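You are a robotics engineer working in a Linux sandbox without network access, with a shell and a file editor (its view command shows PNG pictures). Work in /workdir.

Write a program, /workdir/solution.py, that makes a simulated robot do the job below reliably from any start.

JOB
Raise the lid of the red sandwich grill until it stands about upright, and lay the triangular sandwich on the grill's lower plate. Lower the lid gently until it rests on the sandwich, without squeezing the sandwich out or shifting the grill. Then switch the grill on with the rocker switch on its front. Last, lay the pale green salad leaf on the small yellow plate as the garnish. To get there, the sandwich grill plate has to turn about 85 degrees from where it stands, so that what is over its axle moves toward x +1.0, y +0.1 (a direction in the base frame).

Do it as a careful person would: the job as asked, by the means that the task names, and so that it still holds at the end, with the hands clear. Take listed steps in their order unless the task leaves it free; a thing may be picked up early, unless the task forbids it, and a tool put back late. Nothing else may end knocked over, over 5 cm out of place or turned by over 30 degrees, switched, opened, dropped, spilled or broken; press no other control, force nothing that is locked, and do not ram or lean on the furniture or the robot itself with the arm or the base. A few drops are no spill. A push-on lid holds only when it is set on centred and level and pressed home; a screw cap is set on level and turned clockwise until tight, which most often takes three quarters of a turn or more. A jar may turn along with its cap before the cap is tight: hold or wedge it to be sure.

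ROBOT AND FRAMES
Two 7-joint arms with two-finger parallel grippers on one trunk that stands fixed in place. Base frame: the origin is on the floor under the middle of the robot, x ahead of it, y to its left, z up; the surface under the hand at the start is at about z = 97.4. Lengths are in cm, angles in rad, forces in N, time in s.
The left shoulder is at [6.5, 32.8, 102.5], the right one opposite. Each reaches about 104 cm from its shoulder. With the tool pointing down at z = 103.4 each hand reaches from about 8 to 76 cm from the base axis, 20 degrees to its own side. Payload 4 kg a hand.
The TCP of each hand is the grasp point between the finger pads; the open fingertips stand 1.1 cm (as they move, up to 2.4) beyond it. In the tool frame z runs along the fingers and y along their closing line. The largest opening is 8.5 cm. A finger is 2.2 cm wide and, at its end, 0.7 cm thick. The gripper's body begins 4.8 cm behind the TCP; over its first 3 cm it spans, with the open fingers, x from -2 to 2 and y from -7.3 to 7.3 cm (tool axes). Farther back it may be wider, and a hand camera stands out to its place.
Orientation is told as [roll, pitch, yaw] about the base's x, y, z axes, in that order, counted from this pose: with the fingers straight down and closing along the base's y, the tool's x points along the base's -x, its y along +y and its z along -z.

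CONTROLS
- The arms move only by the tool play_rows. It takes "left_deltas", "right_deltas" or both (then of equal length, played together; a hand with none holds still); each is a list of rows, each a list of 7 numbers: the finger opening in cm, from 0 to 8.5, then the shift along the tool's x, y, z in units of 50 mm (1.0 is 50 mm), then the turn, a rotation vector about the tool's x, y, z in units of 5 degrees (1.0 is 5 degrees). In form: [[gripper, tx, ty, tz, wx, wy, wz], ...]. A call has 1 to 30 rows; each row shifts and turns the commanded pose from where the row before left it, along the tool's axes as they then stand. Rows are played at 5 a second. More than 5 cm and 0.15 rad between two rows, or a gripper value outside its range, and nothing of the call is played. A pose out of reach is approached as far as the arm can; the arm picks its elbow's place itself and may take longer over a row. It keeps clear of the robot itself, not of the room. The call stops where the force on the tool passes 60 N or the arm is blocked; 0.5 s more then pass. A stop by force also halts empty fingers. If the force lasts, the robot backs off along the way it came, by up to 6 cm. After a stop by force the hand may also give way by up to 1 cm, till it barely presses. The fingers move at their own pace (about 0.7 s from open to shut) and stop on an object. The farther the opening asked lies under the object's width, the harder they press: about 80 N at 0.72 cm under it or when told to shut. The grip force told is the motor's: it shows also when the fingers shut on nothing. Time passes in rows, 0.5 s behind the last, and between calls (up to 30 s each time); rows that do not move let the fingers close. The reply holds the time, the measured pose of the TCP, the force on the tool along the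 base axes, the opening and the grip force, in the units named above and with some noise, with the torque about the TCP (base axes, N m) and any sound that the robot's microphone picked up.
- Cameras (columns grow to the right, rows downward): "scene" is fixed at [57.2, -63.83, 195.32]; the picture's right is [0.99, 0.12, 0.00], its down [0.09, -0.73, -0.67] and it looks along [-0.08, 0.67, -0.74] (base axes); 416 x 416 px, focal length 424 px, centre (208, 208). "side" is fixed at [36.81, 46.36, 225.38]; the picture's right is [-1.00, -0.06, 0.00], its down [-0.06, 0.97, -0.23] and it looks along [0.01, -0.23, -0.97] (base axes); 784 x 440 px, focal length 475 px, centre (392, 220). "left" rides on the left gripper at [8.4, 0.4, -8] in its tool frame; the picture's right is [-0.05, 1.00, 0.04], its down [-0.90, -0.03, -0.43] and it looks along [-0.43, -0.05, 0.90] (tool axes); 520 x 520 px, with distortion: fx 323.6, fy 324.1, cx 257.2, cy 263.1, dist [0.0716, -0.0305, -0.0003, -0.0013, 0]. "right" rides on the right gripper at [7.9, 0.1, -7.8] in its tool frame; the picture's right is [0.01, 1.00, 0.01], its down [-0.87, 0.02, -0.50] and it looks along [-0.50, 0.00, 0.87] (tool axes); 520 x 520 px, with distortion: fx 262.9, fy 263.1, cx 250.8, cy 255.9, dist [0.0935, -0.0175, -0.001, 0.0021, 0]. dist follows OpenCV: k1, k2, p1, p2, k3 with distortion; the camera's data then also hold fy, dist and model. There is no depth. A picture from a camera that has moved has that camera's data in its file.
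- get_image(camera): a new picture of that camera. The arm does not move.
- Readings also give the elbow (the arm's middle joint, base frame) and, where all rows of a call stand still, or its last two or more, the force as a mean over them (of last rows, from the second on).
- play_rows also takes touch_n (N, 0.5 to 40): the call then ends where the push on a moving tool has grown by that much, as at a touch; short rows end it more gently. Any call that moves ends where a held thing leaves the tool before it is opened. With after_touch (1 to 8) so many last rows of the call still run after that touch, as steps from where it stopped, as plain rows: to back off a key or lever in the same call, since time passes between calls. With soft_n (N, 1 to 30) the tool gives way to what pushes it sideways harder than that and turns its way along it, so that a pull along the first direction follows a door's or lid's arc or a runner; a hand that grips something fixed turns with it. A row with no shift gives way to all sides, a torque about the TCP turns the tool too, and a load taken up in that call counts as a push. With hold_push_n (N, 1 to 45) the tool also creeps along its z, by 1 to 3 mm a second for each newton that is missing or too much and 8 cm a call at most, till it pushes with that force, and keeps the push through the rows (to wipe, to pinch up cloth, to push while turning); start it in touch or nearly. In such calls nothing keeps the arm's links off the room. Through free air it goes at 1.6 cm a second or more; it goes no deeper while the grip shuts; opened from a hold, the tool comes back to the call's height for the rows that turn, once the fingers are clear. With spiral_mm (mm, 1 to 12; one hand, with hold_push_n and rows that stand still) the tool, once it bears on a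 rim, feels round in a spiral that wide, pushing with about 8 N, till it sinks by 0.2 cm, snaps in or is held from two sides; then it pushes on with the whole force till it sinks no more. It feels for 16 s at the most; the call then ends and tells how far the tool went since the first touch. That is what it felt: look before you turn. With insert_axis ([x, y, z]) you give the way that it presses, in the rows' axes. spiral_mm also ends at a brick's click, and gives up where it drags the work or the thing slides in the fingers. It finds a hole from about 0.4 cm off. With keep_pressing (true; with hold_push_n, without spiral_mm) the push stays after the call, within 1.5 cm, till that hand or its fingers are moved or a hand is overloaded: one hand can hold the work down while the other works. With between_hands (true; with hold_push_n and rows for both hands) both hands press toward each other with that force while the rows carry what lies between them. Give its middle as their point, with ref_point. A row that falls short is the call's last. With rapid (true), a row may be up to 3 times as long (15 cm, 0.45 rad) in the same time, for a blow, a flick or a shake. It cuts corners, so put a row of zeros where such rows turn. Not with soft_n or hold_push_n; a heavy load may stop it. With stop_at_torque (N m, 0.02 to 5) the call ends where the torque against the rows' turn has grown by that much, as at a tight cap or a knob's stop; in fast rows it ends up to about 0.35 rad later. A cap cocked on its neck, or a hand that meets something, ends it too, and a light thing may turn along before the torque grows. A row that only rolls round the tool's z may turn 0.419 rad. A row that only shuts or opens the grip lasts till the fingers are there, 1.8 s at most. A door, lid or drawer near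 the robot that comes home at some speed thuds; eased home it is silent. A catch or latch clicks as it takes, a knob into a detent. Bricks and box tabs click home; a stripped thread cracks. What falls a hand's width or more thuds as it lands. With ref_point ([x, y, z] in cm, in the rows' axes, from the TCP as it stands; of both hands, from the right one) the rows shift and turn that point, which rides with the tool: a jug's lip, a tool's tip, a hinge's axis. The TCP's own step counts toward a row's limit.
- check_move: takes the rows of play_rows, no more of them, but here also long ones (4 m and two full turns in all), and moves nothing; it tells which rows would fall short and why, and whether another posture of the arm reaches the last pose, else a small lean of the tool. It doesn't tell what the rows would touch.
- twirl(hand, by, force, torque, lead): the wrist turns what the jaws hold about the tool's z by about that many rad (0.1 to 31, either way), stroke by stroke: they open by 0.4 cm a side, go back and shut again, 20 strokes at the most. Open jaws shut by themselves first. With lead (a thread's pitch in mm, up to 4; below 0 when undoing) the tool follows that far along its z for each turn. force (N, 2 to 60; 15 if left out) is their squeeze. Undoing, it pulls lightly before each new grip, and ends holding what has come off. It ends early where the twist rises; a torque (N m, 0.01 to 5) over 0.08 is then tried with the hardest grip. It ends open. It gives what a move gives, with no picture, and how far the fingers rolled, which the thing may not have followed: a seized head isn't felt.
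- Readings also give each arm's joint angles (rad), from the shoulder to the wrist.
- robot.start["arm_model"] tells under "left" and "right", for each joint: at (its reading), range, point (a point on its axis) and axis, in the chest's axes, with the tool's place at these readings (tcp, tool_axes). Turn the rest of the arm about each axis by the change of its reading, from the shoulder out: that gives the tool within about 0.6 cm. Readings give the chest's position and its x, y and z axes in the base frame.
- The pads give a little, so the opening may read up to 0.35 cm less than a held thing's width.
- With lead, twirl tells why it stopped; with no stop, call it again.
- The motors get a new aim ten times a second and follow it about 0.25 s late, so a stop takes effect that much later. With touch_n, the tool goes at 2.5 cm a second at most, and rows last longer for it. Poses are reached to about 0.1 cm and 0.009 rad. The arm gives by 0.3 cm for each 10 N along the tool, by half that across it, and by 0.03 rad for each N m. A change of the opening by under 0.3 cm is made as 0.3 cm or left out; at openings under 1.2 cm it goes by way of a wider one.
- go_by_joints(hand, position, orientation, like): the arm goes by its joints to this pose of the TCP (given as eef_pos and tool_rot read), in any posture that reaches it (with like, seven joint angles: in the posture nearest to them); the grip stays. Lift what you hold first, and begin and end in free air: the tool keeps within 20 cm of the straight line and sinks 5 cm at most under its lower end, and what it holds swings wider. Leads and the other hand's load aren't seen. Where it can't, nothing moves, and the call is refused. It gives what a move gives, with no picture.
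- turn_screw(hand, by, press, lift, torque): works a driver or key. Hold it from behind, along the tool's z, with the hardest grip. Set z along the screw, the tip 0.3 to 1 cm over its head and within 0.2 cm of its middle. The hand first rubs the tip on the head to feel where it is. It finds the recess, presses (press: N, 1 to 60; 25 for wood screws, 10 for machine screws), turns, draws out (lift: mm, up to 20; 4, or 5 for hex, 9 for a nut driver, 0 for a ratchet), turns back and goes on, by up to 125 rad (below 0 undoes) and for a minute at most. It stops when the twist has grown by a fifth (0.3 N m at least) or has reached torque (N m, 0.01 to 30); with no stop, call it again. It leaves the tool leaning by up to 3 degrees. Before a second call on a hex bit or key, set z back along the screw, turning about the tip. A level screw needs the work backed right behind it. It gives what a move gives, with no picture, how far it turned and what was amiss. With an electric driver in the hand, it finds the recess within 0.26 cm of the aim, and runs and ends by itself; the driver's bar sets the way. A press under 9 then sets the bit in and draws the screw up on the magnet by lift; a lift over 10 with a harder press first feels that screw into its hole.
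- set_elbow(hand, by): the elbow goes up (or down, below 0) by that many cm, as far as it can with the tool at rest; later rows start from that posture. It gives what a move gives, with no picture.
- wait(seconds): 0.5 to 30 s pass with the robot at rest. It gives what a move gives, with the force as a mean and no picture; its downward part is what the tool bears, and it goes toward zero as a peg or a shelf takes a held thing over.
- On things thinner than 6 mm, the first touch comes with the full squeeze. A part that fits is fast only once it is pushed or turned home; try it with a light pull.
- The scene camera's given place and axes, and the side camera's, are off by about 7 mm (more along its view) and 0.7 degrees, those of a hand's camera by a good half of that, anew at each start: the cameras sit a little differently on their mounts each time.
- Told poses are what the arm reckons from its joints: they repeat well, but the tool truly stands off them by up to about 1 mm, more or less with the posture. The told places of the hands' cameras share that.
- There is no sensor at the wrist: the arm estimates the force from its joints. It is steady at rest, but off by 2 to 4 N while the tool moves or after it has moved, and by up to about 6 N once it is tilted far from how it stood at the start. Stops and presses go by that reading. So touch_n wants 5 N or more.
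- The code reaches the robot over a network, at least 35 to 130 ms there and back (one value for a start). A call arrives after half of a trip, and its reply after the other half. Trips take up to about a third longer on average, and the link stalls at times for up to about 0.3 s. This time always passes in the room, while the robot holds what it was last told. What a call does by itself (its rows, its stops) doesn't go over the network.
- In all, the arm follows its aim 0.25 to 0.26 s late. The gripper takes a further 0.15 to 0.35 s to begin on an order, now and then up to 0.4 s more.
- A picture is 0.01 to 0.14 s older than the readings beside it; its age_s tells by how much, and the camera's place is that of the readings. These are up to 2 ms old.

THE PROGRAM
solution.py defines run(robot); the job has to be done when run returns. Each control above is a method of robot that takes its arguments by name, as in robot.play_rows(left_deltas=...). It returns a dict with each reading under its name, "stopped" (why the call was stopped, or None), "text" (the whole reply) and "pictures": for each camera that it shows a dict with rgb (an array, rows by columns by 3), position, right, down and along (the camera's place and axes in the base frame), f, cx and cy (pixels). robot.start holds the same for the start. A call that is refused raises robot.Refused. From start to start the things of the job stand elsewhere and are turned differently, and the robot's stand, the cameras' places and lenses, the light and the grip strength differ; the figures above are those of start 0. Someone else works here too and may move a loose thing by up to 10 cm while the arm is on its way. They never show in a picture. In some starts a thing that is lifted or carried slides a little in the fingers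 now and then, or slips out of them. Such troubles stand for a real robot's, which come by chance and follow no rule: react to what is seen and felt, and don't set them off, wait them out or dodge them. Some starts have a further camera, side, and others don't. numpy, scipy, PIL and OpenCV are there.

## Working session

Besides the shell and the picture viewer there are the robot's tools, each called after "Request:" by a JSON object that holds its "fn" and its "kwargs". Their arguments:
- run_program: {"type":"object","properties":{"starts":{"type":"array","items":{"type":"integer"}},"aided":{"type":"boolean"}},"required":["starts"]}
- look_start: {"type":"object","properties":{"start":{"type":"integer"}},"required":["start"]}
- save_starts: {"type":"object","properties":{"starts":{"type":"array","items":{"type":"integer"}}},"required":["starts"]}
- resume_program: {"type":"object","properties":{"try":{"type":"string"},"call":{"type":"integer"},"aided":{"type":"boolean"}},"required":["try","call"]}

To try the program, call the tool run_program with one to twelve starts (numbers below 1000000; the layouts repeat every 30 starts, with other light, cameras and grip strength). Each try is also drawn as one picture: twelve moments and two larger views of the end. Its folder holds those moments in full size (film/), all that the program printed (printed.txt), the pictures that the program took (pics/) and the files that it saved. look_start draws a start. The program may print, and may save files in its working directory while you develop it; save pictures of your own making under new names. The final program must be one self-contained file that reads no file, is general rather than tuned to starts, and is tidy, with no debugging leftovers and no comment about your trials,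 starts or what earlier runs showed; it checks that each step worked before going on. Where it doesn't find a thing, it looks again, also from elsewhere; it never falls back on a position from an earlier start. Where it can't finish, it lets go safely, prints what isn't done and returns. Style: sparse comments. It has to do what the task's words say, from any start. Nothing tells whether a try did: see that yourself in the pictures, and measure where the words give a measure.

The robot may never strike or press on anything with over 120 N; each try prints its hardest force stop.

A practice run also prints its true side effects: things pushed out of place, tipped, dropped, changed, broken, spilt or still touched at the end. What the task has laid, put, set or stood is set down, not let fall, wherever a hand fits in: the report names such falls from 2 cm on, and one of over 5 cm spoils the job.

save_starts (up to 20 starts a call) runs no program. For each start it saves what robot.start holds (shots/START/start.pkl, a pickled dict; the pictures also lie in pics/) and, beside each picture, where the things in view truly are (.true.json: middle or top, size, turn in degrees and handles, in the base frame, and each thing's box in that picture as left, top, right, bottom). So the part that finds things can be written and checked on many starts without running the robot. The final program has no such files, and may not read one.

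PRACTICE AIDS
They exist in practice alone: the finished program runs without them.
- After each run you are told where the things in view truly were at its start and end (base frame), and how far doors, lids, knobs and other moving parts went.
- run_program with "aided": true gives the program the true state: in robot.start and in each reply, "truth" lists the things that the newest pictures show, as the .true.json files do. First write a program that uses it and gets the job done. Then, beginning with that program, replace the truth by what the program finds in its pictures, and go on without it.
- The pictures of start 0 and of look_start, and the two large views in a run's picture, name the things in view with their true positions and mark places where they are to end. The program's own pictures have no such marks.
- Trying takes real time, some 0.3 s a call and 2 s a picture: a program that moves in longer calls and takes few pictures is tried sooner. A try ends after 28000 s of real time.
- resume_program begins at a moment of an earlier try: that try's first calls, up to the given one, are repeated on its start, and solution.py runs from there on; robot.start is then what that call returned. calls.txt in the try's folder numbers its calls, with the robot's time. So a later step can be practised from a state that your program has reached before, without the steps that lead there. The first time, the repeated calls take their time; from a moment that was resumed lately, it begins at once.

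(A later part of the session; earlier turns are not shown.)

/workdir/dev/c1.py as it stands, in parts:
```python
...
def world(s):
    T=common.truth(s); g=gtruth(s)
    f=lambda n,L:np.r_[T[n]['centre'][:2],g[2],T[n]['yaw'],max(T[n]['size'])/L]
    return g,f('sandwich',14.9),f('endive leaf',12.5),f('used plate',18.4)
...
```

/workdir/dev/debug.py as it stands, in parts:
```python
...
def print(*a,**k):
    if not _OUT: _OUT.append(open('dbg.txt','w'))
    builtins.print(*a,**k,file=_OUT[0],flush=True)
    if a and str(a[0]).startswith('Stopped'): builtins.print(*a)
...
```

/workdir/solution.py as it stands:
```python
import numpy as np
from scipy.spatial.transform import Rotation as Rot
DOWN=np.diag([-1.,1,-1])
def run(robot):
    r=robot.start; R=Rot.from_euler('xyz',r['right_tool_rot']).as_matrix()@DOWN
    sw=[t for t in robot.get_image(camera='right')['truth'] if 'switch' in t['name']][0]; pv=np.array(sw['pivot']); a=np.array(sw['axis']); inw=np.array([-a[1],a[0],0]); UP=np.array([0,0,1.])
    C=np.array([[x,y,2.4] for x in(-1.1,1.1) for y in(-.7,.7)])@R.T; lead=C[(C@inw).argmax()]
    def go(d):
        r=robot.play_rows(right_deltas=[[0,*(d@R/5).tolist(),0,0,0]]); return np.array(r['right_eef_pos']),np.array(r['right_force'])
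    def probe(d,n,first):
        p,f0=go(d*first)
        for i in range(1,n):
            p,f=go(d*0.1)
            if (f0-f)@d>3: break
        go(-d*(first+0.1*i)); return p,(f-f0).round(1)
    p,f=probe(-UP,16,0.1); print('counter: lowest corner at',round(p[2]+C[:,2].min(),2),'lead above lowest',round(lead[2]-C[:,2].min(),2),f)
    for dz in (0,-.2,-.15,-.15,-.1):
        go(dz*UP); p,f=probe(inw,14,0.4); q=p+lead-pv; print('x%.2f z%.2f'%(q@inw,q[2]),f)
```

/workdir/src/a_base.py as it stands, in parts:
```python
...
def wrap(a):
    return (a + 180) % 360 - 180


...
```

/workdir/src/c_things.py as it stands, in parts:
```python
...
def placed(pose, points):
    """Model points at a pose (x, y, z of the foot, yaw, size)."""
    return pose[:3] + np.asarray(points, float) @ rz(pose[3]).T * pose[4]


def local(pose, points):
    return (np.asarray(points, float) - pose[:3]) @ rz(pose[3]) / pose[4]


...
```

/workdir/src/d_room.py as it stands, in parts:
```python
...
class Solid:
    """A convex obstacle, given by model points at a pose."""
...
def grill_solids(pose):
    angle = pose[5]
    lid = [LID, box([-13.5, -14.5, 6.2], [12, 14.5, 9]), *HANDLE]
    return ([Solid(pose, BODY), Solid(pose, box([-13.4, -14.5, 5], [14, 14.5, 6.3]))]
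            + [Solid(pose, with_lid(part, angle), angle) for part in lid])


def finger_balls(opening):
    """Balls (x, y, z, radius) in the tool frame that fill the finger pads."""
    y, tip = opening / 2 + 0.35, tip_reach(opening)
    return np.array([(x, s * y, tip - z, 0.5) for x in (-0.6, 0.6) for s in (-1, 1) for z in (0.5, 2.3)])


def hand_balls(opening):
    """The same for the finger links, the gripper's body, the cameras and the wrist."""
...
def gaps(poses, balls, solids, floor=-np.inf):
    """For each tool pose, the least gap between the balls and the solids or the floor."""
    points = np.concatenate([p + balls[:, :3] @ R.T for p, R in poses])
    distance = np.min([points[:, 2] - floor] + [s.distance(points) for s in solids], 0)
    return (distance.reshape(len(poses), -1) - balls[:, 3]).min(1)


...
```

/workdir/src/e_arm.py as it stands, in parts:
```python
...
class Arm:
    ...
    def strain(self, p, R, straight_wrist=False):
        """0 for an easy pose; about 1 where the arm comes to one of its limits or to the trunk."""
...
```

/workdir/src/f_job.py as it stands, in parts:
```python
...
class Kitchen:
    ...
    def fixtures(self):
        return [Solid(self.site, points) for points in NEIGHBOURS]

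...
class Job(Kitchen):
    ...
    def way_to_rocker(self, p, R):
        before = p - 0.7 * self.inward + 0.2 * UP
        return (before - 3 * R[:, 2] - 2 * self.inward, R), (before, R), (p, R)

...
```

```bash
cd /workdir; cat -n src/f_job.py | sed -n 1,330p
```

```text
     1	# ---------------------------------------------------------------- finding and getting about
     2	
     3	class Kitchen:
     4	    """What is known of the workplace, and moves and looks that use it."""
     5	
     6	    def __init__(self, robot):
     7	        self.left, self.right = Arm(robot, 'left'), Arm(robot, 'right')
     8	        self.grill = self.site = None
     9	        self.things = {}
    10	
    11	    @property
    12	    def inward(self):
    13	        return rz(self.grill[3])[:, 0]
    14	
    15	    def fixtures(self):
    16	        return [Solid(self.site, points) for points in NEIGHBOURS]
    17	
    18	    def loose(self, without=None):
    19	        return [Solid(self.things[kind.name], kind.points) for kind in (SANDWICH, LEAF, PLATE)
    20	                if kind.name in self.things and kind is not without]
    21	
    22	    def solids(self, without=None):
    23	        return self.fixtures() + grill_solids(self.grill) + self.loose(without)
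    24	
    25	    def room(self, poses, opening, solids, load=()):
    26	        return np.minimum(gaps(poses, hand_balls(opening), solids, self.site[2]),
    27	                          gaps(poses, np.vstack([finger_balls(opening), *load]), solids) + 1)
    28	
    29	    def travel(self, arm, goal, holding=None, load=(), **pace):
    30	        """Moves through free air to a pose, on a way that keeps clear of everything known."""
    31	        start = arm.goal = arm.p, arm.R
    32	        stops = [goal]
    33	        if self.grill is not None:
    34	            solids, out = self.solids(holding), -self.inward
    35	            detours = [[], [3 * UP], [9 * UP], [7 * out], [7 * out + UP, 8 * out + 12 * UP], [16 * out], [22 * out]]
    36	            least = np.inf
    37	            for a, b in itertools.product(detours, repeat=2):
    38	                way = [(start[0] + d, start[1]) for d in a] + [(goal[0] + d, goal[1]) for d in b[::-1]] + [goal]
    39	                length = sum(norm(q[0] - p[0]) for p, q in zip([start, *way], way)) / 40
    40	                if length < least:
    41	                    poses = arm.path(way, step=3, turn=15)
    42	                    tight = tightness(self.room(poses, arm.opening, solids, load))
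    43	                    cost = length + tight.max() + tight.sum() / 5 + 2 * max(arm.strain(*pose) for pose in poses) ** 2
    44	                    if holding:
    45	                        cost += max(0, COUNTER_EDGE + 6 - min(local(self.site, p)[0] for p, _ in way))
    46	                    if cost < least:
    47	                        stops, least = way, cost
    48	        if arm.go(*stops, **pace):
    49	            return norm(arm.p - goal[0]) < 0.3 or arm.settle(goal)
    50	        return False
    51	
    52	    def rest_pose(self, arm):
    53	        return np.array([38, 30.0 * arm.side, 122]), aim(0, 25, 170)
    54	
    55	    def unwind(self, arm):
    56	        """Brings the arm, in free air, into a posture that is far from its joints' limits."""
    57	        self.travel(arm, self.rest_pose(arm))
    58	        arm.swing_to(self.rest_pose(arm))
    59	
    60	    def reach(self, arm, goal):
    61	        """Moves the empty hand to a pose, from another posture if need be."""
    62	        if self.travel(arm, goal):
    63	            return True
    64	        self.unwind(arm)
    65	        return self.travel(arm, goal)
    66	
    67	    def freshen(self, arm):
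    68	        if np.abs(arm.joints[[0, 2, 4]]).max() > 1.7 or arm.joints[5] < 0:
    69	            self.unwind(arm)
    70	
    71	    def get_ready(self, arm):
    72	        arm.play([(arm.p + dz * UP, arm.R) for dz in (4, 8)])
    73	        if not any(arm.swing_to((self.rest_pose(arm)[0] + [dx, 0, 0], aim(0, 25, spin)))
    74	                   for dx, spin in ((0, 170), (5, 150), (5, 210), (8, 110))):
    75	            raise Failed(f'the {arm.hand} arm cannot get into its working posture')
    76	
    77	    def look(self, arm, eye, target, turn):
    78	        """A view of a target from about `eye`, with the camera about `turn` degrees round from the hand's far side."""
    79	        twist = bearing(eye - arm.shoulder) + 180 + turn
    80	        shifts = [np.zeros(3)] if self.grill is None else [
    81	            dx * self.inward + dz * UP for dx in (0, -7, -14, 5, 10) for dz in (0, 6)]
    82	        options = list(itertools.product(shifts, (0, -25, 25, -50, 50)))
    83	        poses = [arm.viewpoint(eye + shift, target, twist + extra) for shift, extra in options]
    84	        costs = np.array([norm(shift) / 20 + abs(extra) / 100 + 3 * arm.strain(*pose) ** 2
    85	                          for (shift, extra), pose in zip(options, poses)])
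    86	        if self.grill is not None:
    87	            costs += tightness(self.room(poses, arm.opening, self.solids()) - 2)
    88	        self.reach(arm, poses[costs.argmin()])
    89	        return arm.view()
    90	
    91	    def look_at_grill(self, arm, eye, target, turn):
    92	        return self.look(arm, placed(self.grill, eye), placed(self.grill, target), turn)
    93	
    94	    def find_grill(self):
    95	        """Finds the shut grill, and with it the counter's height and how the left camera sits."""
    96	        arm, views = self.left, []
    97	        sigma = [3, 3, 3, 8, 0.08, 0.01]
    98	        for shift in np.array([[0, 0, 0], [-4, -10, 3], [-4, 18, 3]]):
    99	            for eye, target, turn in (([42, 28, 131], [62, 15, 97], 78), ([44, 14, 136], [61, 12, 97], 25),
   100	                                      ([42, -4, 131], [62, 11, 97], -50)):
   101	                views.append(self.look(arm, eye + shift, target + shift, turn))
   102	            pose = rough_grill(views[-3:])
   103	            if pose is None:
   104	                continue
   105	            pose, match, _ = fit_outline(views[-3:], View.redness, grill_shape, pose, sigma, (24, 12, 6, 4), True)
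   106	            if match < 0.6:
   107	                arm.mount[:] = 0
   108	                continue
   109	            self.grill = self.site = pose
   110	            views += [self.look_at_grill(arm, [-42, -10, 27], [-8, -2, 4], -60),
   111	                      self.look_at_grill(arm, [-38, -2, 36], [-22, 3, 0], -20)]
   112	            pose, match, _ = fit_outline(views[-5:], View.redness, grill_shape, pose, sigma, (12, 6, 3), True)
   113	            if match > 0.7:
   114	                self.grill = self.site = pose
   115	                for kind in (SANDWICH, LEAF):
   116	                    self.detect(views[-1], kind)
   117	                return
   118	        raise Failed('the grill was not found')
   119	
   120	    def refit_grill(self, view, search):
   121	        """Updates the grill's place and its lid's angle from one view; tells whether they matched."""
   122	        moves = itertools.product((0, -5, 5, -10, 10), (0, -5, 5, -10, 10), (0, -15, 15)) if search else [(0, 0, 0)]
   123	        sigma = [4, 4, 0.01, 10, 1e-4, 4] if search else [0.5, 0.5, 0.01, 1, 1e-4, 4]
   124	        best, best_score = None, 0.0
   125	        for dx, dy, turn in moves:
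   126	            place = self.grill[:5] + [dx, dy, 0, turn, 0]
   127	            for angle in (0, 12, 24)[:2 if search else 3] if lid_is_down(view, place) else (LID_STOP,):
   128	                pose, match, visible = fit_outline([view], View.redness, grill_shape, np.r_[place, angle], sigma,
   129	                                                   (30, 16, 8, 4) if search else (16, 8, 4))
   130	                if match > 0.68 and visible > 0.2 and match ** 3 * visible > best_score:
   131	                    best, best_score = pose, match ** 3 * visible
   132	        if best is None:
   133	            return False
   134	        doubt = 1 if view.mount.any() else 3
   135	        if norm(best[:2] - self.grill[:2]) < 0.5 * doubt and abs(best[3] - self.grill[3]) < 1.3 * doubt:
   136	            best[:5] = self.grill[:5]
   137	        self.grill = best
   138	        return True
   139	
   140	    def check_grill(self, arm):
   141	        """Looks where the grill stands and how far its lid is open; returns the view."""
   142	        eyes = ([-38, -4, 34], [-36, 6, 38], [-38, -12, 30]) if arm is self.left else ([-34, -20, 34], [-30, -12, 38])
   143	        for eye, turn in zip(eyes, (-50, 10, -70)):
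   144	            view = self.look_at_grill(arm, eye, [-7, 0, 5], turn)
   145	            if self.refit_grill(view, search=False) or self.refit_grill(view, search=True):
   146	                return view
   147	        raise Failed('the grill was not found again')
   148	
   149	    def on_counter(self, points):
   150	        x, y, _ = np.moveaxis(local(self.site, points), -1, 0)
   151	        return (x > COUNTER_EDGE - 2) & (x < np.where(np.abs(y) < 29, 12, -11)) & ~self.on_grill(points, 0)
   152	
   153	    def on_grill(self, points, margin=3):
   154	        x, y, _ = np.moveaxis(local(self.grill, points), -1, 0)
   155	        return (x > margin - 14) & (x < 10.5 - margin) & (np.abs(y) < 15 - margin)
   156	
   157	    def on_plate(self, points, margin=-3):
   158	        return np.linalg.norm(local(self.things[PLATE.name], points)[..., :2], axis=-1) < 9.2 - margin
   159	
   160	    def detect(self, view, kind, near=None):
   161	        """Searches one view for a thing, on each surface where it can lie, and notes what it finds."""
   162	        size, z = self.site[4], self.site[2]
   163	        surfaces = [(kind, placed(self.site, [-20, 0, 0]), 62, self.on_counter)]
   164	        if kind is SANDWICH and self.grill[5] > 45:
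   165	            surfaces.insert(0, (kind, placed(self.grill, HOT_PLATE), 24, lambda points: self.on_grill(points, 0)))
   166	        if kind is LEAF and PLATE.name in self.things:
   167	            surfaces.append((LEAF_ON_PLATE, placed(self.things[PLATE.name], PLATE_FLOOR * UP), 20, self.on_plate))
   168	        for look, centre, span, allowed in surfaces:
   169	            screens = [*lid_parts(self.grill), placed(self.site, OVEN), placed(self.site, COOKER)]
   170	            if centre[2] < z + 3:
   171	                screens.append(placed(self.grill, BODY))
   172	            if near is not None:
   173	                centre, span = np.r_[near[:2], centre[2]], 13
   174	            pose = spot(view, look, centre, span, size, screens, allowed, self.things.get(kind.name))
   175	            if pose is not None:
   176	                self.things[kind.name] = pose
   177	                return pose
   178	        return None
   179	
   180	    def find(self, arm, kind):
   181	        """Looks where the thing was last seen, then along the whole counter."""
   182	        along = {SANDWICH.name: (27, 5, 45, -15), LEAF.name: (-8, 12, -30, 28), PLATE.name: (-32, -12, -50)}[kind.name]
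   183	        spots = [placed(self.site, [-28, y, 0]) for y in along]
   184	        if kind is SANDWICH:
   185	            spots.append(placed(self.grill, [-12, 0, 3]))
   186	        if kind.name in self.things:
   187	            spots.insert(0, self.things[kind.name][:3])
   188	        for (height, turn), point in itertools.product(((33, 0), (28, -60), (28, 60)), spots):
   189	            view = self.look(arm, point - 4 * self.inward + height * UP, point - 2 * self.inward, turn)
   190	            pose = self.detect(view, kind)
   191	            if pose is not None:
   192	                return pose
   193	        raise Failed(f'the {kind.name} was not found')
   194	
   195	
   196	# ---------------------------------------------------------------- the job
   197	
   198	Hold = collections.namedtuple('Hold', 'along skew low high')
   199	Grasp = collections.namedtuple('Grasp', 'arm kind thing grip points release')
   200	
   201	
   202	class Job(Kitchen):
   203	    """The steps of the job. While a hand holds something, `let_go` is the safe way to be rid of it."""
   204	
   205	    let_go = None
   206	
   207	    def on_bar(self, hold, angle, slack=0.0):
   208	        """The tool pose that has the lid's handle between the pads, or on the lower one if they are `slack` apart."""
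   209	        tilt = np.interp(angle, [0, 45, 65, 85, 100], [hold.low, max(hold.low, 45), 62, hold.high - 4, hold.high])
   210	        R = rz(self.grill[3]) @ ry(-tilt) @ rx(hold.skew) @ rz(90) @ DOWN
   211	        bar = placed(self.grill, with_lid(BAR + [0, hold.along, 0], angle))
   212	        return bar + slack / 2 * R[:, 1] * np.sign(R[2, 1]), R
   213	
   214	    def choose_hold(self):
   215	        solids = self.fixtures() + self.loose()
   216	
   217	        def cost(hold):
   218	            poses = [self.on_bar(hold, angle) for angle in (0, 20, 45, 65, 75, 85, 100)]
   219	            return (4 * max(self.left.strain(*pose, straight_wrist=True) for pose in poses) ** 2
   220	                    + tightness(self.room(poses, 4, solids).min())
   221	                    + abs(hold.along) / 12 + abs(hold.skew) / 20 + abs(hold.low - 42) / 30 + abs(hold.high - 82) / 20)
   222	
   223	        return min(map(Hold._make, itertools.product((0, 3, 6, -3, -6), (0, -8, -16, 8), (42, 35, 28), (82, 86, 90))), key=cost)
   224	
   225	    def take_bar(self, hold, angle):
   226	        arm = self.left
   227	        p, R = self.on_bar(hold, angle)
   228	        way = [self.on_bar(hold, a) for a in (50, 65, 80) if angle > 90] + [(p - 5 * R[:, 2], R)]
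   229	        arm.grip(4.8)
   230	        if self.reach(arm, way[0]) and arm.go(*way, step=2, turn=3) and arm.settle((p, R)):
   231	            for under in (0.2, 0.55):
   232	                arm.grip(BAR_WIDTH * self.grill[4] - under)
   233	                if arm.squeeze > 9:
   234	                    self.let_go = lambda: self.let_down(hold, 9.5)
   235	                    return True
   236	        self.leave_bar(hold)
   237	        return False
   238	
   239	    def leave_bar(self, hold):
   240	        arm = self.left
   241	        self.let_go = None
   242	        if arm.opening < 4.2:
   243	            arm.grip(4.2)
   244	        p, R = arm.goal
   245	        arm.go((p - 6 * R[:, 2], R), *[self.on_bar(hold, a) for a in (80, 65, 50) if self.grill[5] > 90], step=2, turn=3)
   246	        arm.grip(OPEN)
   247	
   248	    def swing(self, hold, end):
   249	        """Carries the gripped handle along its arc, and feels for the stop at the top.
   250	
   251	        The hand gives way so as not to drag the grill. The handle rolls on the pad that bears
   252	        more, so the radial force is set to bring it back to the pads' middle.
   253	        """
   254	        arm, give = self.left, 0.0
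   255	        start, near, free = self.grill[5], min(end, LID_STOP - 5), arm.force
   256	        for angle in [*np.linspace(start, near, int(abs(near - start) / 7) + 2)[1:], *np.arange(near + 1, end + 0.1)]:
   257	            p, R = self.on_bar(hold, angle)
   258	            outward = -(rz(self.grill[3]) @ ry(angle + BAR_ANGLE))[:, 0]
   259	            if not arm.go((p + give * outward, R), step=1.3, turn=3):
   260	                break
   261	            if angle <= near or start > near:
   262	                free = arm.force
   263	            elif norm(arm.force - free) > 3.5:
   264	                break
   265	            spring = np.interp(angle, [40, 60], [0, 5]) if end > start else -8
   266	            wanted = np.interp(angle, [30, 60, 85], [1, 3, 1]) + spring * give
   267	            give += np.clip((arm.force @ outward - wanted) / 27, -0.45, 0.45)
   268	        x, _, z = local(self.grill, arm.p) - HINGE
   269	        self.grill = np.r_[self.grill[:5], bearing([-x, z]) - BAR_ANGLE]
   270	        return self.grill[5]
   271	
   272	    def let_down(self, hold, end):
   273	        """Lowers the gripped lid. For the last part it only lies on the lower finger, so nothing presses on it."""
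   274	        arm = self.left
   275	        for _ in range(3):
   276	            if self.grill[5] > 50:
   277	                self.swing(hold, 48)
   278	        start, bar = self.grill[5], BAR_WIDTH * self.grill[4]
   279	        middle = max(start - 20, end + 1)
   280	        openings = np.linspace(bar + 0.3, bar + 3.4, 10)
   281	        arm.grip(openings[0])
   282	        poses = [self.on_bar(hold, a, w - bar) for a, w in zip(np.linspace(start, middle, 10), openings)]
   283	        arm.go(poses[0], step=1)
   284	        arm.play(poses, openings)
   285	        arm.go(*[self.on_bar(hold, a, 3.4) for a in np.linspace(middle, end, 5)[1:]], step=0.45)
   286	        arm.go(self.on_bar(hold, end + 3), step=0.6)
   287	        self.grill = np.r_[self.grill[:5], end + 3]
   288	        self.leave_bar(hold)
   289	
   290	    def raise_lid(self):
   291	        for _ in range(3):
   292	            hold = self.choose_hold()
   293	            if self.take_bar(hold, self.grill[5] if self.grill[5] > 3 else 0):
   294	                if self.swing(hold, LID_STOP) > 90:
   295	                    self.leave_bar(hold)
   296	                else:
   297	                    self.let_down(hold, -2)
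   298	            self.check_grill(self.left)
   299	            if self.grill[5] > 85:
   300	                return
   301	            self.unwind(self.left)
   302	        raise Failed('the lid does not stay open')
   303	
   304	    def lower_lid(self):
   305	        for _ in range(3):
   306	            self.freshen(self.left)
   307	            hold = self.choose_hold()
   308	            if self.take_bar(hold, self.grill[5]):
   309	                self.let_down(hold, 9.5)
   310	            self.check_grill(self.left)
   311	            if self.grill[5] < 4:
   312	                raise Failed('the lid has shut with no sandwich under it')
   313	            if self.grill[5] < 30:
   314	                return
   315	        raise Failed('the lid did not come down')
   316	
   317	    def plan_grip(self, arm, kind, closing, opening, shut, rolls, set_down):
   318	        """The grip, the pose before it and the turn for setting down that leave the hand most room."""
   319	        thing, solids = self.things[kind.name], self.solids(kind)
   320	        options = []
   321	        for flip, lean, roll in itertools.product((0, 180), range(-40, 41, 10), rolls):
   322	            R = rz(thing[3] + closing - 90 + flip) @ rx(roll) @ ry(lean) @ DOWN
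   323	            tips = box([-1.1, -shut / 2 - 0.7, tip_reach(shut)], [1.1, shut / 2 + 0.7, tip_reach(shut)])
   324	            p = thing[:3] + (0.4 - (tips @ R[2]).min()) * UP
   325	            clear = max(np.ptp(kind.points[:, 2]) + 1.2, 3)
   326	            befores = [p + clear * R[:, 2] / R[2, 2], p + clear * UP]
   327	            room = self.room([(q, R) for q in (p, *befores)], opening, solids)
   328	            cost = (2 * tightness(min(room[0], room[1:].max())) + 4 * arm.strain(p, R) ** 2
   329	                    + ((lean - 8) / 40) ** 2 + (roll / 7) ** 2)
   330	            options.append((cost, (p, R), (befores[room[1:].argmax()], R)))
```

```bash
cd /workdir; cat -n src/f_job.py | sed -n 330,700p; cat dev/debug.py; cat dev/mk.sh
```

```text
   330	            options.append((cost, (p, R), (befores[room[1:].argmax()], R)))
   331	        best, least = None, np.inf
   332	        for cost, grip, before in sorted(options, key=lambda option: option[0]):
   333	            if cost < least:
   334	                cost += self.plan_set_down(arm, grip[1], set_down + (grip[0][2] - thing[2]) * UP, opening, solids)[0]
   335	                if cost < least:
   336	                    best, least = (grip, before), cost
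   337	        return best
   338	
   339	    def plan_set_down(self, arm, R, p, opening, solids):
   340	        turns = np.arange(-180, 180, 15)
   341	        poses = [(p, rz(turn) @ R) for turn in turns]
   342	        room = np.minimum(self.room([(p + 3 * UP, Q) for _, Q in poses], opening, solids), gaps(poses, hand_balls(opening), solids))
   343	        costs = tightness(room - 1) + [4 * arm.strain(*pose) ** 2 + abs(arm.twist(*pose) - arm.twist(p, R)) / 400 for pose in poses]
   344	        return costs.min(), poses[costs.argmin()]
   345	
   346	    def pick(self, arm, kind, closing, opening, shut, rolls, set_down):
   347	        """Grips a thing across its middle and lifts it; returns the Grasp, or None."""
   348	        arm.grip(opening)
   349	        for _ in range(4):
   350	            planned = self.things[kind.name]
   351	            grip, before = self.plan_grip(arm, kind, closing, opening, shut, rolls, set_down)
   352	            if not self.reach(arm, before):
   353	                return None
   354	            thing = self.detect(arm.view(), kind, near=planned)
   355	            if thing is None:
   356	                thing = self.find(arm, kind)
   357	                if norm(thing[:3] - planned[:3]) > 1 or not self.reach(arm, before):
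   358	                    continue
   359	            turn = wrap(thing[3] - planned[3]) if kind is SANDWICH else wrap(2 * (thing[3] - planned[3])) / 2
   360	            if norm(thing[:3] - planned[:3]) > 2.5 or abs(turn) > 25:
   361	                continue
   362	            grip, before = ((thing[:3] + rz(turn) @ (p - planned[:3]), rz(turn) @ R) for p, R in (grip, before))
   363	            grasp = Grasp(arm, kind, thing, grip, (placed(thing, kind.points) - grip[0]) @ grip[1], min(opening, shut + 2))
   364	            if not (arm.settle(before) and arm.go(grip, step=1.2)):
   365	                arm.go(before, step=2)
   366	                return None
   367	            if kind is LEAF:
   368	                # It folds as it is squeezed, and its rib needs room to go down.
   369	                arm.grip(0.92 * LEAF_WIDTH * thing[4])
   370	                grasp = grasp._replace(grip=(grip[0] + 0.9 * UP, grip[1]))
   371	                arm.go(grasp.grip, step=0.5)
   372	            arm.grip(shut)
   373	            self.let_go = lambda: self.put_back(grasp)
   374	            if not arm.go(before, step=1):
   375	                arm.go(before, step=1)
   376	            if self.holds(grasp, arm.view()):
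   377	                return grasp
   378	            self.set_down(grasp, grasp.grip)
   379	            return None
   380	        return None
   381	
   382	    def holds(self, grasp, view):
   383	        """Whether the thing is between the fingers: felt there or, since the leaf hardly resists, seen there."""
   384	        arm = grasp.arm
   385	        if grasp.kind is LEAF:
   386	            image, expected = view.paleness(), view.cover([arm.p + grasp.points @ arm.R.T]) & view.free()
   387	            if np.sum(image[expected] > 1.4 * np.percentile(image[view.free()], 20) + 10) > 0.6 * expected.sum():
   388	                return True
   389	        felt = arm.squeeze
   390	        for _ in range(5):
   391	            if felt < 1.5:
   392	                arm.play([arm.goal])
   393	                felt += arm.squeeze
   394	        return felt >= 1.5
   395	
   396	    def carry(self, grasp, goal):
   397	        """Takes the held thing to a pose; returns the view from there, or None if it was lost on the way."""
   398	        arm = grasp.arm
   399	        corners = grasp.points[ConvexHull(grasp.points).vertices]
   400	        for _ in range(4):
   401	            arrived = self.travel(arm, goal, grasp.kind, np.c_[corners, np.full(len(corners), 1.3)], step=2.5, turn=6)
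   402	            if not arrived:
   403	                arm.go((arm.p + 2 * UP, arm.R), step=1)
   404	            view = arm.view()
   405	            if not self.holds(grasp, view):
   406	                self.open_hand(grasp)
   407	                return None
   408	            if arrived:
   409	                return view
   410	        self.put_back(grasp)
   411	        return None
   412	
   413	    def set_down(self, grasp, pose):
   414	        arm = grasp.arm
   415	        if not arm.go(pose, step=0.6) and arm.p[2] > pose[0][2] + 0.7:
   416	            arm.go(pose, step=0.6)
   417	        self.open_hand(grasp)
   418	
   419	    def put_back(self, grasp):
   420	        p, R = grasp.grip
   421	        self.travel(grasp.arm, (p + 3 * UP, R), grasp.kind, step=2.5, turn=6)
   422	        self.set_down(grasp, grasp.grip)
   423	
   424	    def open_hand(self, grasp):
   425	        arm, (p, R) = grasp.arm, grasp.grip
   426	        turn = bearing((arm.R @ R.T)[:, 0])
   427	        self.things[grasp.kind.name] = grasp.thing + [*(arm.p - p), turn, 0]
   428	        self.let_go = None
   429	        arm.grip(grasp.release)
   430	        arm.go((arm.goal[0] + (np.ptp(grasp.kind.points[:, 2]) + 1) * arm.R[:, 2] / arm.R[2, 2], arm.goal[1]), step=1.5)
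   431	
   432	    def lies_on_grill(self, sandwich):
   433	        return self.on_grill(placed(sandwich, SANDWICH.points), 1).all()
   434	
   435	    def load_sandwich(self):
   436	        arm = self.left
   437	        for _ in range(7):
   438	            self.freshen(arm)
   439	            sandwich = self.find(arm, SANDWICH)
   440	            if self.lies_on_grill(sandwich):
   441	                return
   442	            target = placed(self.grill, HOT_PLATE)
   443	            width = SANDWICH_WIDTH * (sandwich[4] + self.site[4]) / 2
   444	            grasp = self.pick(arm, SANDWICH, 90, OPEN, width - 0.95, (0,), target)
   445	            if grasp:
   446	                height = grasp.grip[0][2] - grasp.thing[2]
   447	                p, R = self.plan_set_down(arm, grasp.grip[1], target + height * UP, OPEN, self.solids(SANDWICH))[1]
   448	                if self.carry(grasp, (p + 3 * UP, R)):
   449	                    self.set_down(grasp, (p, R))
   450	                    sandwich = self.detect(self.check_grill(arm), SANDWICH)
   451	                    if sandwich is not None and self.lies_on_grill(sandwich):
   452	                        return
   453	        raise Failed('the sandwich did not get onto the grill')
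   454	
   455	    def change_hands(self):
   456	        """Parks the left hand and finds how the right camera sits, by the grill."""
   457	        self.reach(self.left, (np.array([32.0, 50, 123]), aim(20, 20, 170)))
   458	        arm = self.right
   459	        views = [self.check_grill(arm), self.look_at_grill(arm, [-26, -6, 36], [-12, -2, 4], 40),
   460	                 self.look_at_grill(arm, [-30, -20, 36], [-24, -16, 0], -10)]
   461	        fit_outline(views, View.redness, grill_shape, self.grill, [0.1, 0.1, 0.05, 0.3, 1e-4, 2], (14, 7, 3), True)
   462	        for kind in (PLATE, LEAF):
   463	            self.detect(views[-1], kind)
   464	
   465	    def way_to_rocker(self, p, R):
   466	        before = p - 0.7 * self.inward + 0.2 * UP
   467	        return (before - 3 * R[:, 2] - 2 * self.inward, R), (before, R), (p, R)
   468	
   469	    def plan_press(self, height):
   470	        """Two poses of approach, and the one whose foremost fingertip corner touches the rocker's lower half."""
   471	        solids, loose = self.fixtures() + grill_solids(self.grill), self.loose()
   472	        tips = box([-1.1, -0.7, tip_reach(0)], [1.1, 0.7, tip_reach(0)])
   473	        options = []
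   474	        for heading, tilt, spin in itertools.product((0, 15, 30, 45), (40, 45, 50, 55), (120, 135, 150)):
   475	            R = aim(self.grill[3] + heading, tilt, spin)
   476	            corners = tips @ R.T
   477	            p = placed(self.grill, ROCKER + [-0.45, 0.1, height]) - corners[(corners @ self.inward).argmax()]
   478	            way = self.way_to_rocker(p, R)
   479	            room = min(gaps(way, hand_balls(0), solids, self.site[2]).min() - 0.3,
   480	                       self.room(way, 0, loose).min(), 4 * (p[2] + corners[:, 2].min() - self.site[2]))
   481	            options.append((tightness(room) + 2 * self.right.strain(p, R) ** 2, way))
   482	        return min(options, key=lambda option: option[0])[1]
   483	
   484	    def press(self, p, R):
   485	        """Creeps onto the rocker and follows its arc till it clicks; gives up before the grill would slide."""
   486	        arm, tare, touch = self.right, self.right.force, None
   487	        p = p - 0.5 * self.inward
   488	        for _ in range(17):
   489	            p = p + (0.13 * self.inward if touch is None else 0.1 * self.inward - 0.07 * UP)
   490	            moved = arm.go((p, R))
   491	            if 'click' in arm.text:
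   492	                return True
   493	            push = (tare - arm.force) @ self.inward
   494	            if push < 2.5:
   495	                touch = None
   496	            elif touch is None:
   497	                touch = arm.p
   498	            if not moved or push > 15 or (push > 6 and (arm.p - touch) @ self.inward > 0.5):
   499	                break
   500	        return False
   501	
   502	    def lamp_glow(self, view):
   503	        return view.rgb.min(2)[view.cover([placed(self.grill, LAMP + BALL * 0.8)])].max(initial=0)
   504	
   505	    def switch_on(self):
   506	        arm = self.right
   507	        self.change_hands()
   508	        for height in (-0.72, -0.9, -0.55, -0.72):
   509	            far, before, touching = self.plan_press(height)
   510	            arm.grip(0)
   511	            if self.reach(arm, far) and arm.go(before, step=1.2) and arm.settle(before):
   512	                dark = self.lamp_glow(arm.view())
   513	                clicked = self.press(*touching)
   514	                arm.go(before)
   515	                glow = self.lamp_glow(arm.view())
   516	                arm.go(far, step=1.5)
   517	                if glow > dark + 70 or (clicked and glow > 140):
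   518	                    return
   519	            self.check_grill(arm)
   520	        raise Failed("the grill's lamp did not come on")
   521	
   522	    def serve(self, grasp):
   523	        """Takes the held leaf to the plate, wherever that stands by then, and lays it down."""
   524	        height = grasp.grip[0][2] - grasp.thing[2]
   525	        for _ in range(3):
   526	            plate = self.things[PLATE.name]
   527	            target = placed(plate, PLATE_FLOOR * UP) + height * UP
   528	            p, R = self.plan_set_down(grasp.arm, grasp.arm.goal[1], target, grasp.release, self.solids(LEAF))[1]
   529	            view = self.carry(grasp, (p + 3.2 * UP, R))
   530	            if not view:
   531	                return
   532	            now = self.detect(view, PLATE, near=plate)
   533	            if now is None:
   534	                break
   535	            if norm(now[:2] - plate[:2]) < 1:
   536	                self.set_down(grasp, (p, R))
   537	                return
   538	        self.put_back(grasp)
   539	
   540	    def garnish(self):
   541	        arm = self.right
   542	        self.reach(arm, (placed(self.site, [-31, -20, 20]), aim(15, 20, 180)))
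   543	        for _ in range(8):
   544	            self.freshen(arm)
   545	            arm.grip(max(arm.opening, 5))
   546	            plate = self.find(arm, PLATE)
   547	            leaf = self.find(arm, LEAF)
   548	            if self.on_plate(leaf[:3], 6):
   549	                return
   550	            width = LEAF_WIDTH * leaf[4]
   551	            grasp = self.pick(arm, LEAF, 0, width + 2, 0.78 * width, (0, -6, 6, -12, 12), placed(plate, PLATE_FLOOR * UP))
   552	            if grasp:
   553	                self.serve(grasp)
   554	        raise Failed('the leaf did not get onto the plate')
   555	
   556	    def withdraw(self):
   557	        if self.let_go:
   558	            self.let_go()
   559	        for arm in (self.right, self.left):
   560	            if self.grill is not None and norm(arm.p - self.rest_pose(arm)[0]) > 1:
   561	                self.reach(arm, self.rest_pose(arm))
   562	
   563	
   564	def run(robot):
   565	    job = Job(robot)
   566	    steps = [('raising the lid', job.raise_lid), ('laying the sandwich on the grill', job.load_sandwich),
   567	             ('lowering the lid', job.lower_lid), ('switching the grill on', job.switch_on),
   568	             ('laying the leaf on the plate', job.garnish)]
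   569	    try:
   570	        job.get_ready(job.right)
   571	        job.get_ready(job.left)
   572	        job.find_grill()
   573	        while steps:
   574	            steps[0][1]()
   575	            steps.pop(0)
   576	    except (Failed, robot.Refused) as reason:
   577	        print(f'Stopped: {reason}. Not done: {", ".join(name for name, _ in steps)}.')
   578	    job.withdraw()


# ======== debugging wrapper
import pickle, functools, time, traceback, sys
np.set_printoptions(precision=2,suppress=True,linewidth=250)
LOG=[]; ST={'truth':{}, 't':0}
def _truth(r):
    for t in r.get('truth') or []: ST['truth'][t['name']]=t
SHORTN={'sandwich grill plate':'lid','sandwich grill':'gr','sandwich':'sw','endive leaf':'lf','used plate':'pl','sandwich grill switch':'rk'}
def _tr():
    o=[]; P=ST.setdefault('printed',{})
    for n,t in ST['truth'].items():
        if 'centre' not in t: continue
        v=np.array([t['now']/3]) if 'now' in t else np.r_[t['centre'],(t.get('tilt') or 0)/20]
        if n not in P: P[n]=v
        if np.abs(v-P[n]).max()>(0.15 if n in SHORTN else 0.45):
            P[n]=v; o.append(f"@{SHORTN.get(n,n)}{t['now'] if 'now' in t else t['centre']}{'' if 'now' in t else (t.get('yaw'),t.get('tilt'))}".replace(' ',''))
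    return o
_read=Arm.read
def read(s,r):
    _read(s,r); _truth(r); ST['t']=r['time']
Arm.read=read
def _who():
    return '<'.join(f.name for f in traceback.extract_stack()[::-1] if f.name not in('w','_who','play','go','<genexpr>','view','fo','swing_to','_show','run','<module>','reach','settle'))[:26]
def _show(s,ok):
    ex=[l[:230] for l in s.text.split('\n') if not l.startswith(('left_','right_','chest','time')) and 'joints allow' not in l]
    ch=_tr()
    if any(w in _who() for w in ('swing','let_down','take_bar')) and 'sandwich grill plate' in ST['truth']:
        t=ST['truth']['sandwich grill plate']; d=np.array(t['handles'][0])-s.p; a=np.array(t['axis']); d=(d-a*(d@a))@s.R; ch.append('bar%.1f,%.1f'%(d[1],d[2]))
    print(f" {ST['t']:.0f} {s.hand[0]} {_who()}",'' if ok else 'SHORT',s.p,'e',s.p-s.goal[0],f'w{s.width}/{s.squeeze} F',s.force,'q',s.joints.round(1),*ex,*ch)
_play=Arm.play
def play(s,*a,**k):
    ok=_play(s,*a,**k); _show(s,ok); return ok
Arm.play=play
_sw=Arm.swing_to
def swing_to(s,*a,**k):
    ok=_sw(s,*a,**k); print(' JOINTS',end=''); _show(s,ok); return ok
Arm.swing_to=swing_to
def view(s):
    r=s.robot.get_image(camera=s.hand); _truth(r); J=ST['job']
    LOG.append(dict(who=_who(),pic=r['pictures'][s.hand],p=s.p,R=s.R,w=s.width,mount=s.mount.copy(),hand=s.hand,truth=dict(ST['truth']),grill=J.grill,site=J.site,things=dict(J.things)))
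    ch=_tr()
    print('  VIEW',len(LOG)-1,_who(),*ch)
    return View(r['pictures'][s.hand],s.p,s.R,s.width,s.mount)
Arm.view=view
_fo=fit_outline
def fo(views,*a,**k):
    r=_fo(views,*a,**k)
    if r[1]>0.6 or 'spot' not in _who(): print('   fit',_who()[:12],r[0],'k%.3f m%.2f v%.2f'%(r[0][4],r[1],r[2]),views[0].mount*[1,1,1,57,57,57] if len(views)>1 else '')
    return r
fit_outline=fo
def _wrap(name,show=lambda r:r):
    f=getattr(Job,name)
    def w(s,*a,**k):
        ST['job']=s; r=f(s,*a,**k); print('*',name,*[x.name for x in a if isinstance(x,Kind)],show(r)); return r
    setattr(Job,name,w)
def _ori(R): return 'tilt%.0f head%.0f tw%.0f'%(np.degrees(np.arccos(-R[2,2])),bearing(R[:,2]),bearing((between(R[:,2],-UP)@R@DOWN)[:,0])%360)
for n in ['get_ready','find_grill','raise_lid','load_sandwich','lower_lid','switch_on','garnish','choose_hold','detect','holds','lamp_glow','swing','take_bar','press']:
    if hasattr(Job,n): _wrap(n)
_wrap('plan_grip',lambda r:(r[0][0],_ori(r[0][1]))); _wrap('plan_press',lambda r:(r[2][0],_ori(r[2][1])))
_run=run
import builtins
_OUT=[]
def print(*a,**k):
    if not _OUT: _OUT.append(open('dbg.txt','w'))
    builtins.print(*a,**k,file=_OUT[0],flush=True)
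    if a and str(a[0]).startswith('Stopped'): builtins.print(*a)
def run(robot):
    try: _run(robot)
    except Exception: print(traceback.format_exc()); builtins.print(traceback.format_exc()[-600:])
    pickle.dump(LOG,open('log.pkl','wb'))
#!/bin/bash
cd /workdir; cat src/[a-z]_*.py > solution.py; [ "$1" = d ] && cat dev/debug.py >> solution.py; python3 -c "import solution" && wc -l solution.py
```

```bash
cd /workdir/dev; cat c1.py c2.py ds.py sm.py; cat x_rock.py | head -70; ls ../runs | tr '\n' ' '
```

```text
from ds import *
def world(s):
    T=common.truth(s); g=gtruth(s)
    f=lambda n,L:np.r_[T[n]['centre'][:2],g[2],T[n]['yaw'],max(T[n]['size'])/L]
    return g,f('sandwich',14.9),f('endive leaf',12.5),f('used plate',18.4)
if __name__=='__main__':
  g,sw,lf,pl=world(10); G=np.r_[g,12]
  so=[Solid(g,b) for b in NEIGHBOURS]+grill_solids(G)
  tipc=box([-1.1,-.7,2.4],[1.1,.7,2.4])
  for spin in (0,45,90,135,180,225,270,315):
    print('spin',spin)
    for head in (0,15,30,45,60):
      out=[]
      for tilt in (30,35,40,45,50,55,60):
        R=aim(g[3]+head,tilt,spin); c=tipc@R.T; lead=c[(c@rz(g[3])[:,0]).argmax()]
        p=placed(g,ROCKER+[-.2,0,-.8])-lead
        out.append(clearance([(p,R)],0,so,g[2]+1,False))
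      print('  ',head,np.array(out))
from ds import *
class Rb:
    start=pickle.load(open('/workdir/shots/24/start.pkl','rb'))
def ori(R): return 't%.0fh%.0fw%.0f'%(np.degrees(np.arccos(-R[2,2])),bearing(R[:,2]),bearing((between(R[:,2],-UP)@R@DOWN)[:,0])%360)
def job(e):
    J=Job(Rb); J.grill,J.site,J.things=e['grill'],e['site'],dict(e['things']); return J
if __name__=='__main__':
  for r in ('011_start24','016_start24'):
    L=runlog(r)
    for i,e in enumerate(L):
        if e['who'].startswith('pick<garnish') and e['w']>5:
            J=job(e); S=J.solids(LEAF); P=[(e['p'],e['R'])]
            print(r,i,local(J.grill,J.things['leaf'][:3]),J.things['leaf'][3]-J.grill[3],ori(e['R']),[round(float(gaps(P,hand_balls(e['w']),[s])[0]),1) for s in grill_solids(J.grill)],e['truth']['sandwich grill plate']['now'])
        if e['who'].startswith('switch_on'):
            J=job(e); P=[(e['p'],e['R'])]; S=[Solid(J.things['leaf'],LEAF.points)]
            print(r,i,'press',gaps(P,hand_balls(0),S),gaps(P,finger_balls(0),S))
import sys,pickle,numpy as np,cv2,glob,time
src=''.join(open(f).read() for f in sorted(glob.glob('/workdir/src/[a-z]_*.py')))
exec(compile(src,'src','exec'))
import common
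from common import sheet,label
np.set_printoptions(precision=2,suppress=True,linewidth=200)
STARTS=[0,1,3,5,8,10,22,29]
def views(s):
    log=pickle.load(open(f'/workdir/runs/008_start{s}/log.pkl','rb'))[:13]
    ml,mr=np.zeros(6),np.zeros(6); V=[]
    for i,e in enumerate(log):
        v=View(e[1],e[3],e[4],8.5,ml if i<9 else mr); v.truth={t['name']:t for t in e[2]}; V.append(v)
    return V
def gtruth(s):
    o,R,k=common.gframe(s); return np.array([*o,bearing(R[:,0]),k])
def draw(v,parts,col=(0,255,255),im=None,sc=1):
    if im is None:
        im=v.rgb.astype(np.uint8).copy(); fr=v.free(); im[~fr]=im[~fr]*0.6+np.array([0,0,90])
        im=cv2.resize(im,None,fx=sc,fy=sc,interpolation=cv2.INTER_CUBIC)
    for part in parts:
        i,j,w=v.outline(part,5); uv=(v.pixels(part[i]+(part[j]-part[i])*w)+0.5)*sc-0.5
        cv2.polylines(im,[np.round(uv*16).astype(np.int32)],True,col,1,cv2.LINE_AA,4)
    return im
def runlog(run):
    L=pickle.load(open(glob.glob(f'/workdir/runs/{run}/log.pkl')[0],'rb'))
    for e in L: e['v']=View(e['pic'],e['p'],e['R'],e['w'],e['mount'])
    return L
def overlay(e,sc=1,nxt=None):
    v=e['v']; n=nxt or e; im=None
    if n['grill'] is not None: im=draw(v,grill_shape(n['grill'])[0],sc=sc)
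    im=draw(v,[placed(n['things'][k.name],k.points) for k in (SANDWICH,LEAF,PLATE) if k.name in n['things']],(255,0,255),im,sc)
    return im
import sys,glob,re,numpy as np
sys.path.insert(0,'/workdir/dev'); import common
for d in sorted(glob.glob(f'/workdir/runs/{sys.argv[1]}*')):
    L=open(d+'/dbg.txt').read().split('\n'); s=int(d.split('start')[-1]); o,R,k=common.gframe(s); out=[]
    num=lambda t:np.array(re.findall(r'-?\d+\.?\d*(?:e-?\d+)?',t),float)
    F=[];Q=[];B=[];pf=0
    for l in L:
        l=re.sub(' +',' ',l)
        if 'fit find_grill' in l: v=num(l); g=f"g{(v[:3]-o).round(2)} yaw{v[3]-np.degrees(np.arctan2(R[1,0],R[0,0])):.1f} k{100*(v[6]-k):.1f} m{v[7]}"
        if l.startswith('* find_grill'): out.append(g)
        m=re.search(r'F \[(.*?)\] q \[(.*?)\]',l)
        if m:
            f=num(m[1]); F.append((np.linalg.norm(f),l.split()[0]+':'+l.split()[2][:10])); Q.append(num(m[2]))
        if '@' in l:
            w=l.split(); who=w[2] if w[0]!='JOINTS' else w[3]
            for x in w:
                if x[0]=='@':
                    exp={'@lid':('swing','let_down','take_bar','leave_bar'),'@sw[':('let_down','pick','carry','set_down','put_back','open_hand'),'@lf[':('pick','carry','set_down','put_back','open_hand'),'@rk':('press','switch')}
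                    if not (x.startswith('@lf') and (w[0]=='JOINTS' or w[0]=='VIEW' or float(w[0])<45)) and not any(x.startswith(k) and any(e in who for e in v) for k,v in exp.items()): out.append(f'<{w[0]}:{who[:18]}{x}>')
        m=re.search(r' bar(\S+),(\S+)$',l)
        if m and (' l swing<' in l or ' l let_down<' in l): B.append(float(m[2]))
        if l.startswith(('* raise_lid','* lower_lid')) and B: out.append(f'bar{B[0]}[{min(B)},{max(B)}]'); B=[]
        if ' r press<' in l: pf=max(pf,np.linalg.norm(f[:2]))
        if l.startswith('* press'): out.append(f'P{l.split()[-1][0]}{pf:.0f}'); pf=0
        if 'SHORT' in l or ('heard' in l and 'switch_on' not in l): out.append('\n   !'+' '.join(l.split()[:4])+' '+l.split('] ',4)[-1][:130].replace('; the commanded pose is now the measured one','')+'\n   ')
        elif 'JOINTS' in l and 'get_ready' not in l: out.append('J')
        elif l.startswith('* choose_hold'): out.append('H'+','.join(str(int(x)) for x in num(l)))
        elif l.startswith(('* plan_grip','* plan_press')): out.append(l.split()[2][:2].replace('(a','pr')+':'+l.split("'")[1].replace('tilt','t').replace(' head','h').replace(' tw','w'))
        elif l.startswith('* detect') and 'None' in l: out.append('no-'+l.split()[2][:2])
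        elif l.startswith('* holds') and 'False' in l: out.append('NOTHELD')
        elif l.startswith('* take_bar False'): out.append('NOBAR')
        elif l.startswith('* lamp'): out.append('L'+l.split()[-1][:-2])
        elif l.startswith('* swing') and num(l)[0]>60: out.append('top%.0f'%num(l)[0])
        elif 'grip<pick<load' in l and 'w8.5' not in l: out.append(re.search(r'w[\d.]+/[\d.]+',l)[0])
        elif l.startswith(('Stopped','Traceback')): out.append('\n   '+l)
    F.sort(reverse=True); Q=np.array(Q[4:])
    print(d.split('/')[-1],*out,'\n    F',[f'{a:.0f}@{b}' for a,b in F[:3]],'qmax',abs(Q).max(0),'q6min',Q[:,5].min())
import numpy as np
from scipy.spatial.transform import Rotation as Rot
DOWN=np.diag([-1.,1,-1])
def run(robot):
    r=robot.start; R=Rot.from_euler('xyz',r['right_tool_rot']).as_matrix()@DOWN
    sw=[t for t in robot.get_image(camera='right')['truth'] if 'switch' in t['name']][0]; pv=np.array(sw['pivot']); a=np.array(sw['axis']); inw=np.array([-a[1],a[0],0]); UP=np.array([0,0,1.])
    C=np.array([[x,y,2.4] for x in(-1.1,1.1) for y in(-.7,.7)])@R.T; lead=C[(C@inw).argmax()]
    def go(d):
        r=robot.play_rows(right_deltas=[[0,*(d@R/5).tolist(),0,0,0]]); return np.array(r['right_eef_pos']),np.array(r['right_force'])
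    def probe(d,n,first):
        p,f0=go(d*first)
        for i in range(1,n):
            p,f=go(d*0.1)
            if (f0-f)@d>3: break
        go(-d*(first+0.1*i)); return p,(f-f0).round(1)
    p,f=probe(-UP,16,0.1); print('counter: lowest corner at',round(p[2]+C[:,2].min(),2),'lead above lowest',round(lead[2]-C[:,2].min(),2),f)
    for dz in (0,-.2,-.15,-.15,-.1):
        go(dz*UP); p,f=probe(inw,14,0.4); q=p+lead-pv; print('x%.2f z%.2f'%(q@inw,q[2]),f)
003_start0 004_start0 005_start0 005_start5 006_start0 007_start0 007_start2 008_start0 008_start1 008_start10 008_start22 008_start29 008_start3 008_start5 008_start8 009_start0 010_start0 010_start3 011_start10 011_start22 011_start24 011_start29 012_start24 013_start10 014_start10 014_start22 014_start24 014_start29 014_start4 014_start6 015_start22 015_start24 015_start29 015_start6 016_start22 016_start24 016_start29 016_start6 017_start29 018_start29 
```

```bash
cd /workdir/dev; cat > c3.py <<'E'
from c1 import *
from c2 import Rb,ori
tips=box([-1.0,-0.6,2.3],[1.0,0.6,2.3])
for s in range(40):
    try: g,sw,lf,pl=world(s)
    except Exception as e: print(s,'err',e); continue
    l=local(g,lf[:3]); 
    if l[0]<-26 or abs(l[1]+12)>13: continue
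    J=Job(Rb); J.grill=np.r_[g,12]; J.site=J.grill; J.things={'leaf':lf,'plate':pl}
    so=J.fixtures()+grill_solids(J.grill); L=[Solid(lf,LEAF.points)]; P=[Solid(pl,PLATE.points)]
    out=[]
    for heading,tilt,spin in itertools.product((-15,0,15,30,45),(40,45,50,55),(120,135,150)):
        R=aim(g[3]+heading,tilt,spin); c=tips@R.T
        p=placed(g,ROCKER+[-0.2,0.1,-0.9])-c[(c@J.inward).argmax()]
        way=J.way_to_rocker(p,R)
        hb=gaps(way,hand_balls(0),so+P,g[2]).min(); fl=min(gaps(way,finger_balls(0),L).min(),gaps(way,hand_balls(0),L).min()); low=p[2]+c[:,2].min()-g[2]
        out.append((min(hb-0.3,fl,4*low),heading,tilt,spin,hb,fl,low,J.right.strain(p,R)))
    out.sort(reverse=True)
    print(s,l[:2].round(0),int(wrap(lf[3]-g[3])),'k%.2f'%g[4],' | '.join('h%d t%d s%d hb%.1f lf%.1f low%.1f st%.1f'%o[1:] for o in out[:2]))
E
python3 c3.py
```

```text
1 [-22.  -4.] 56 k0.98 h15 t45 s135 hb1.9 lf2.4 low0.5 st0.9 | h30 t45 s135 hb1.8 lf2.7 low0.5 st1.1
5 [-26. -10.] 67 k0.88 h45 t55 s150 hb1.6 lf1.8 low0.4 st0.9 | h30 t55 s150 hb1.6 lf1.4 low0.4 st1.0
7 [-25.   1.] 110 k0.88 h45 t55 s150 hb1.6 lf9.1 low0.4 st0.8 | h30 t55 s150 hb1.6 lf8.0 low0.4 st1.0
8 [-23. -12.] -105 k0.90 h45 t55 s120 hb1.6 lf0.6 low1.1 st0.2 | h45 t50 s135 hb1.2 lf0.4 low0.8 st0.5
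17 [-23.  -4.] 22 k0.90 h45 t55 s150 hb1.6 lf2.5 low0.5 st0.7 | h30 t55 s150 hb1.6 lf2.4 low0.5 st1.0
19 [-23. -13.] 132 k0.99 h45 t40 s120 hb1.4 lf1.1 low0.8 st0.6 | h45 t45 s120 hb1.8 lf1.1 low0.6 st0.7
24 [-21.  -8.] -159 k0.96 h45 t55 s120 hb1.7 lf0.7 low1.2 st1.0 | h30 t55 s135 hb1.7 lf0.6 low0.9 st1.0
31 [-22.  -4.] 56 k0.98 h15 t45 s135 hb1.9 lf2.4 low0.5 st0.9 | h30 t45 s135 hb1.8 lf2.7 low0.5 st1.1
35 [-26. -10.] 61 k0.88 h45 t55 s150 hb1.6 lf1.8 low0.4 st0.9 | h30 t55 s150 hb1.6 lf1.4 low0.4 st1.0
37 [-25.   0.] 107 k0.88 h45 t55 s150 hb1.6 lf9.0 low0.4 st0.8 | h30 t55 s150 hb1.6 lf7.9 low0.4 st1.0
38 [-22. -12.] -109 k0.90 h45 t55 s120 hb1.6 lf0.6 low1.1 st0.2 | h45 t50 s135 hb1.2 lf0.3 low0.8 st0.5
```

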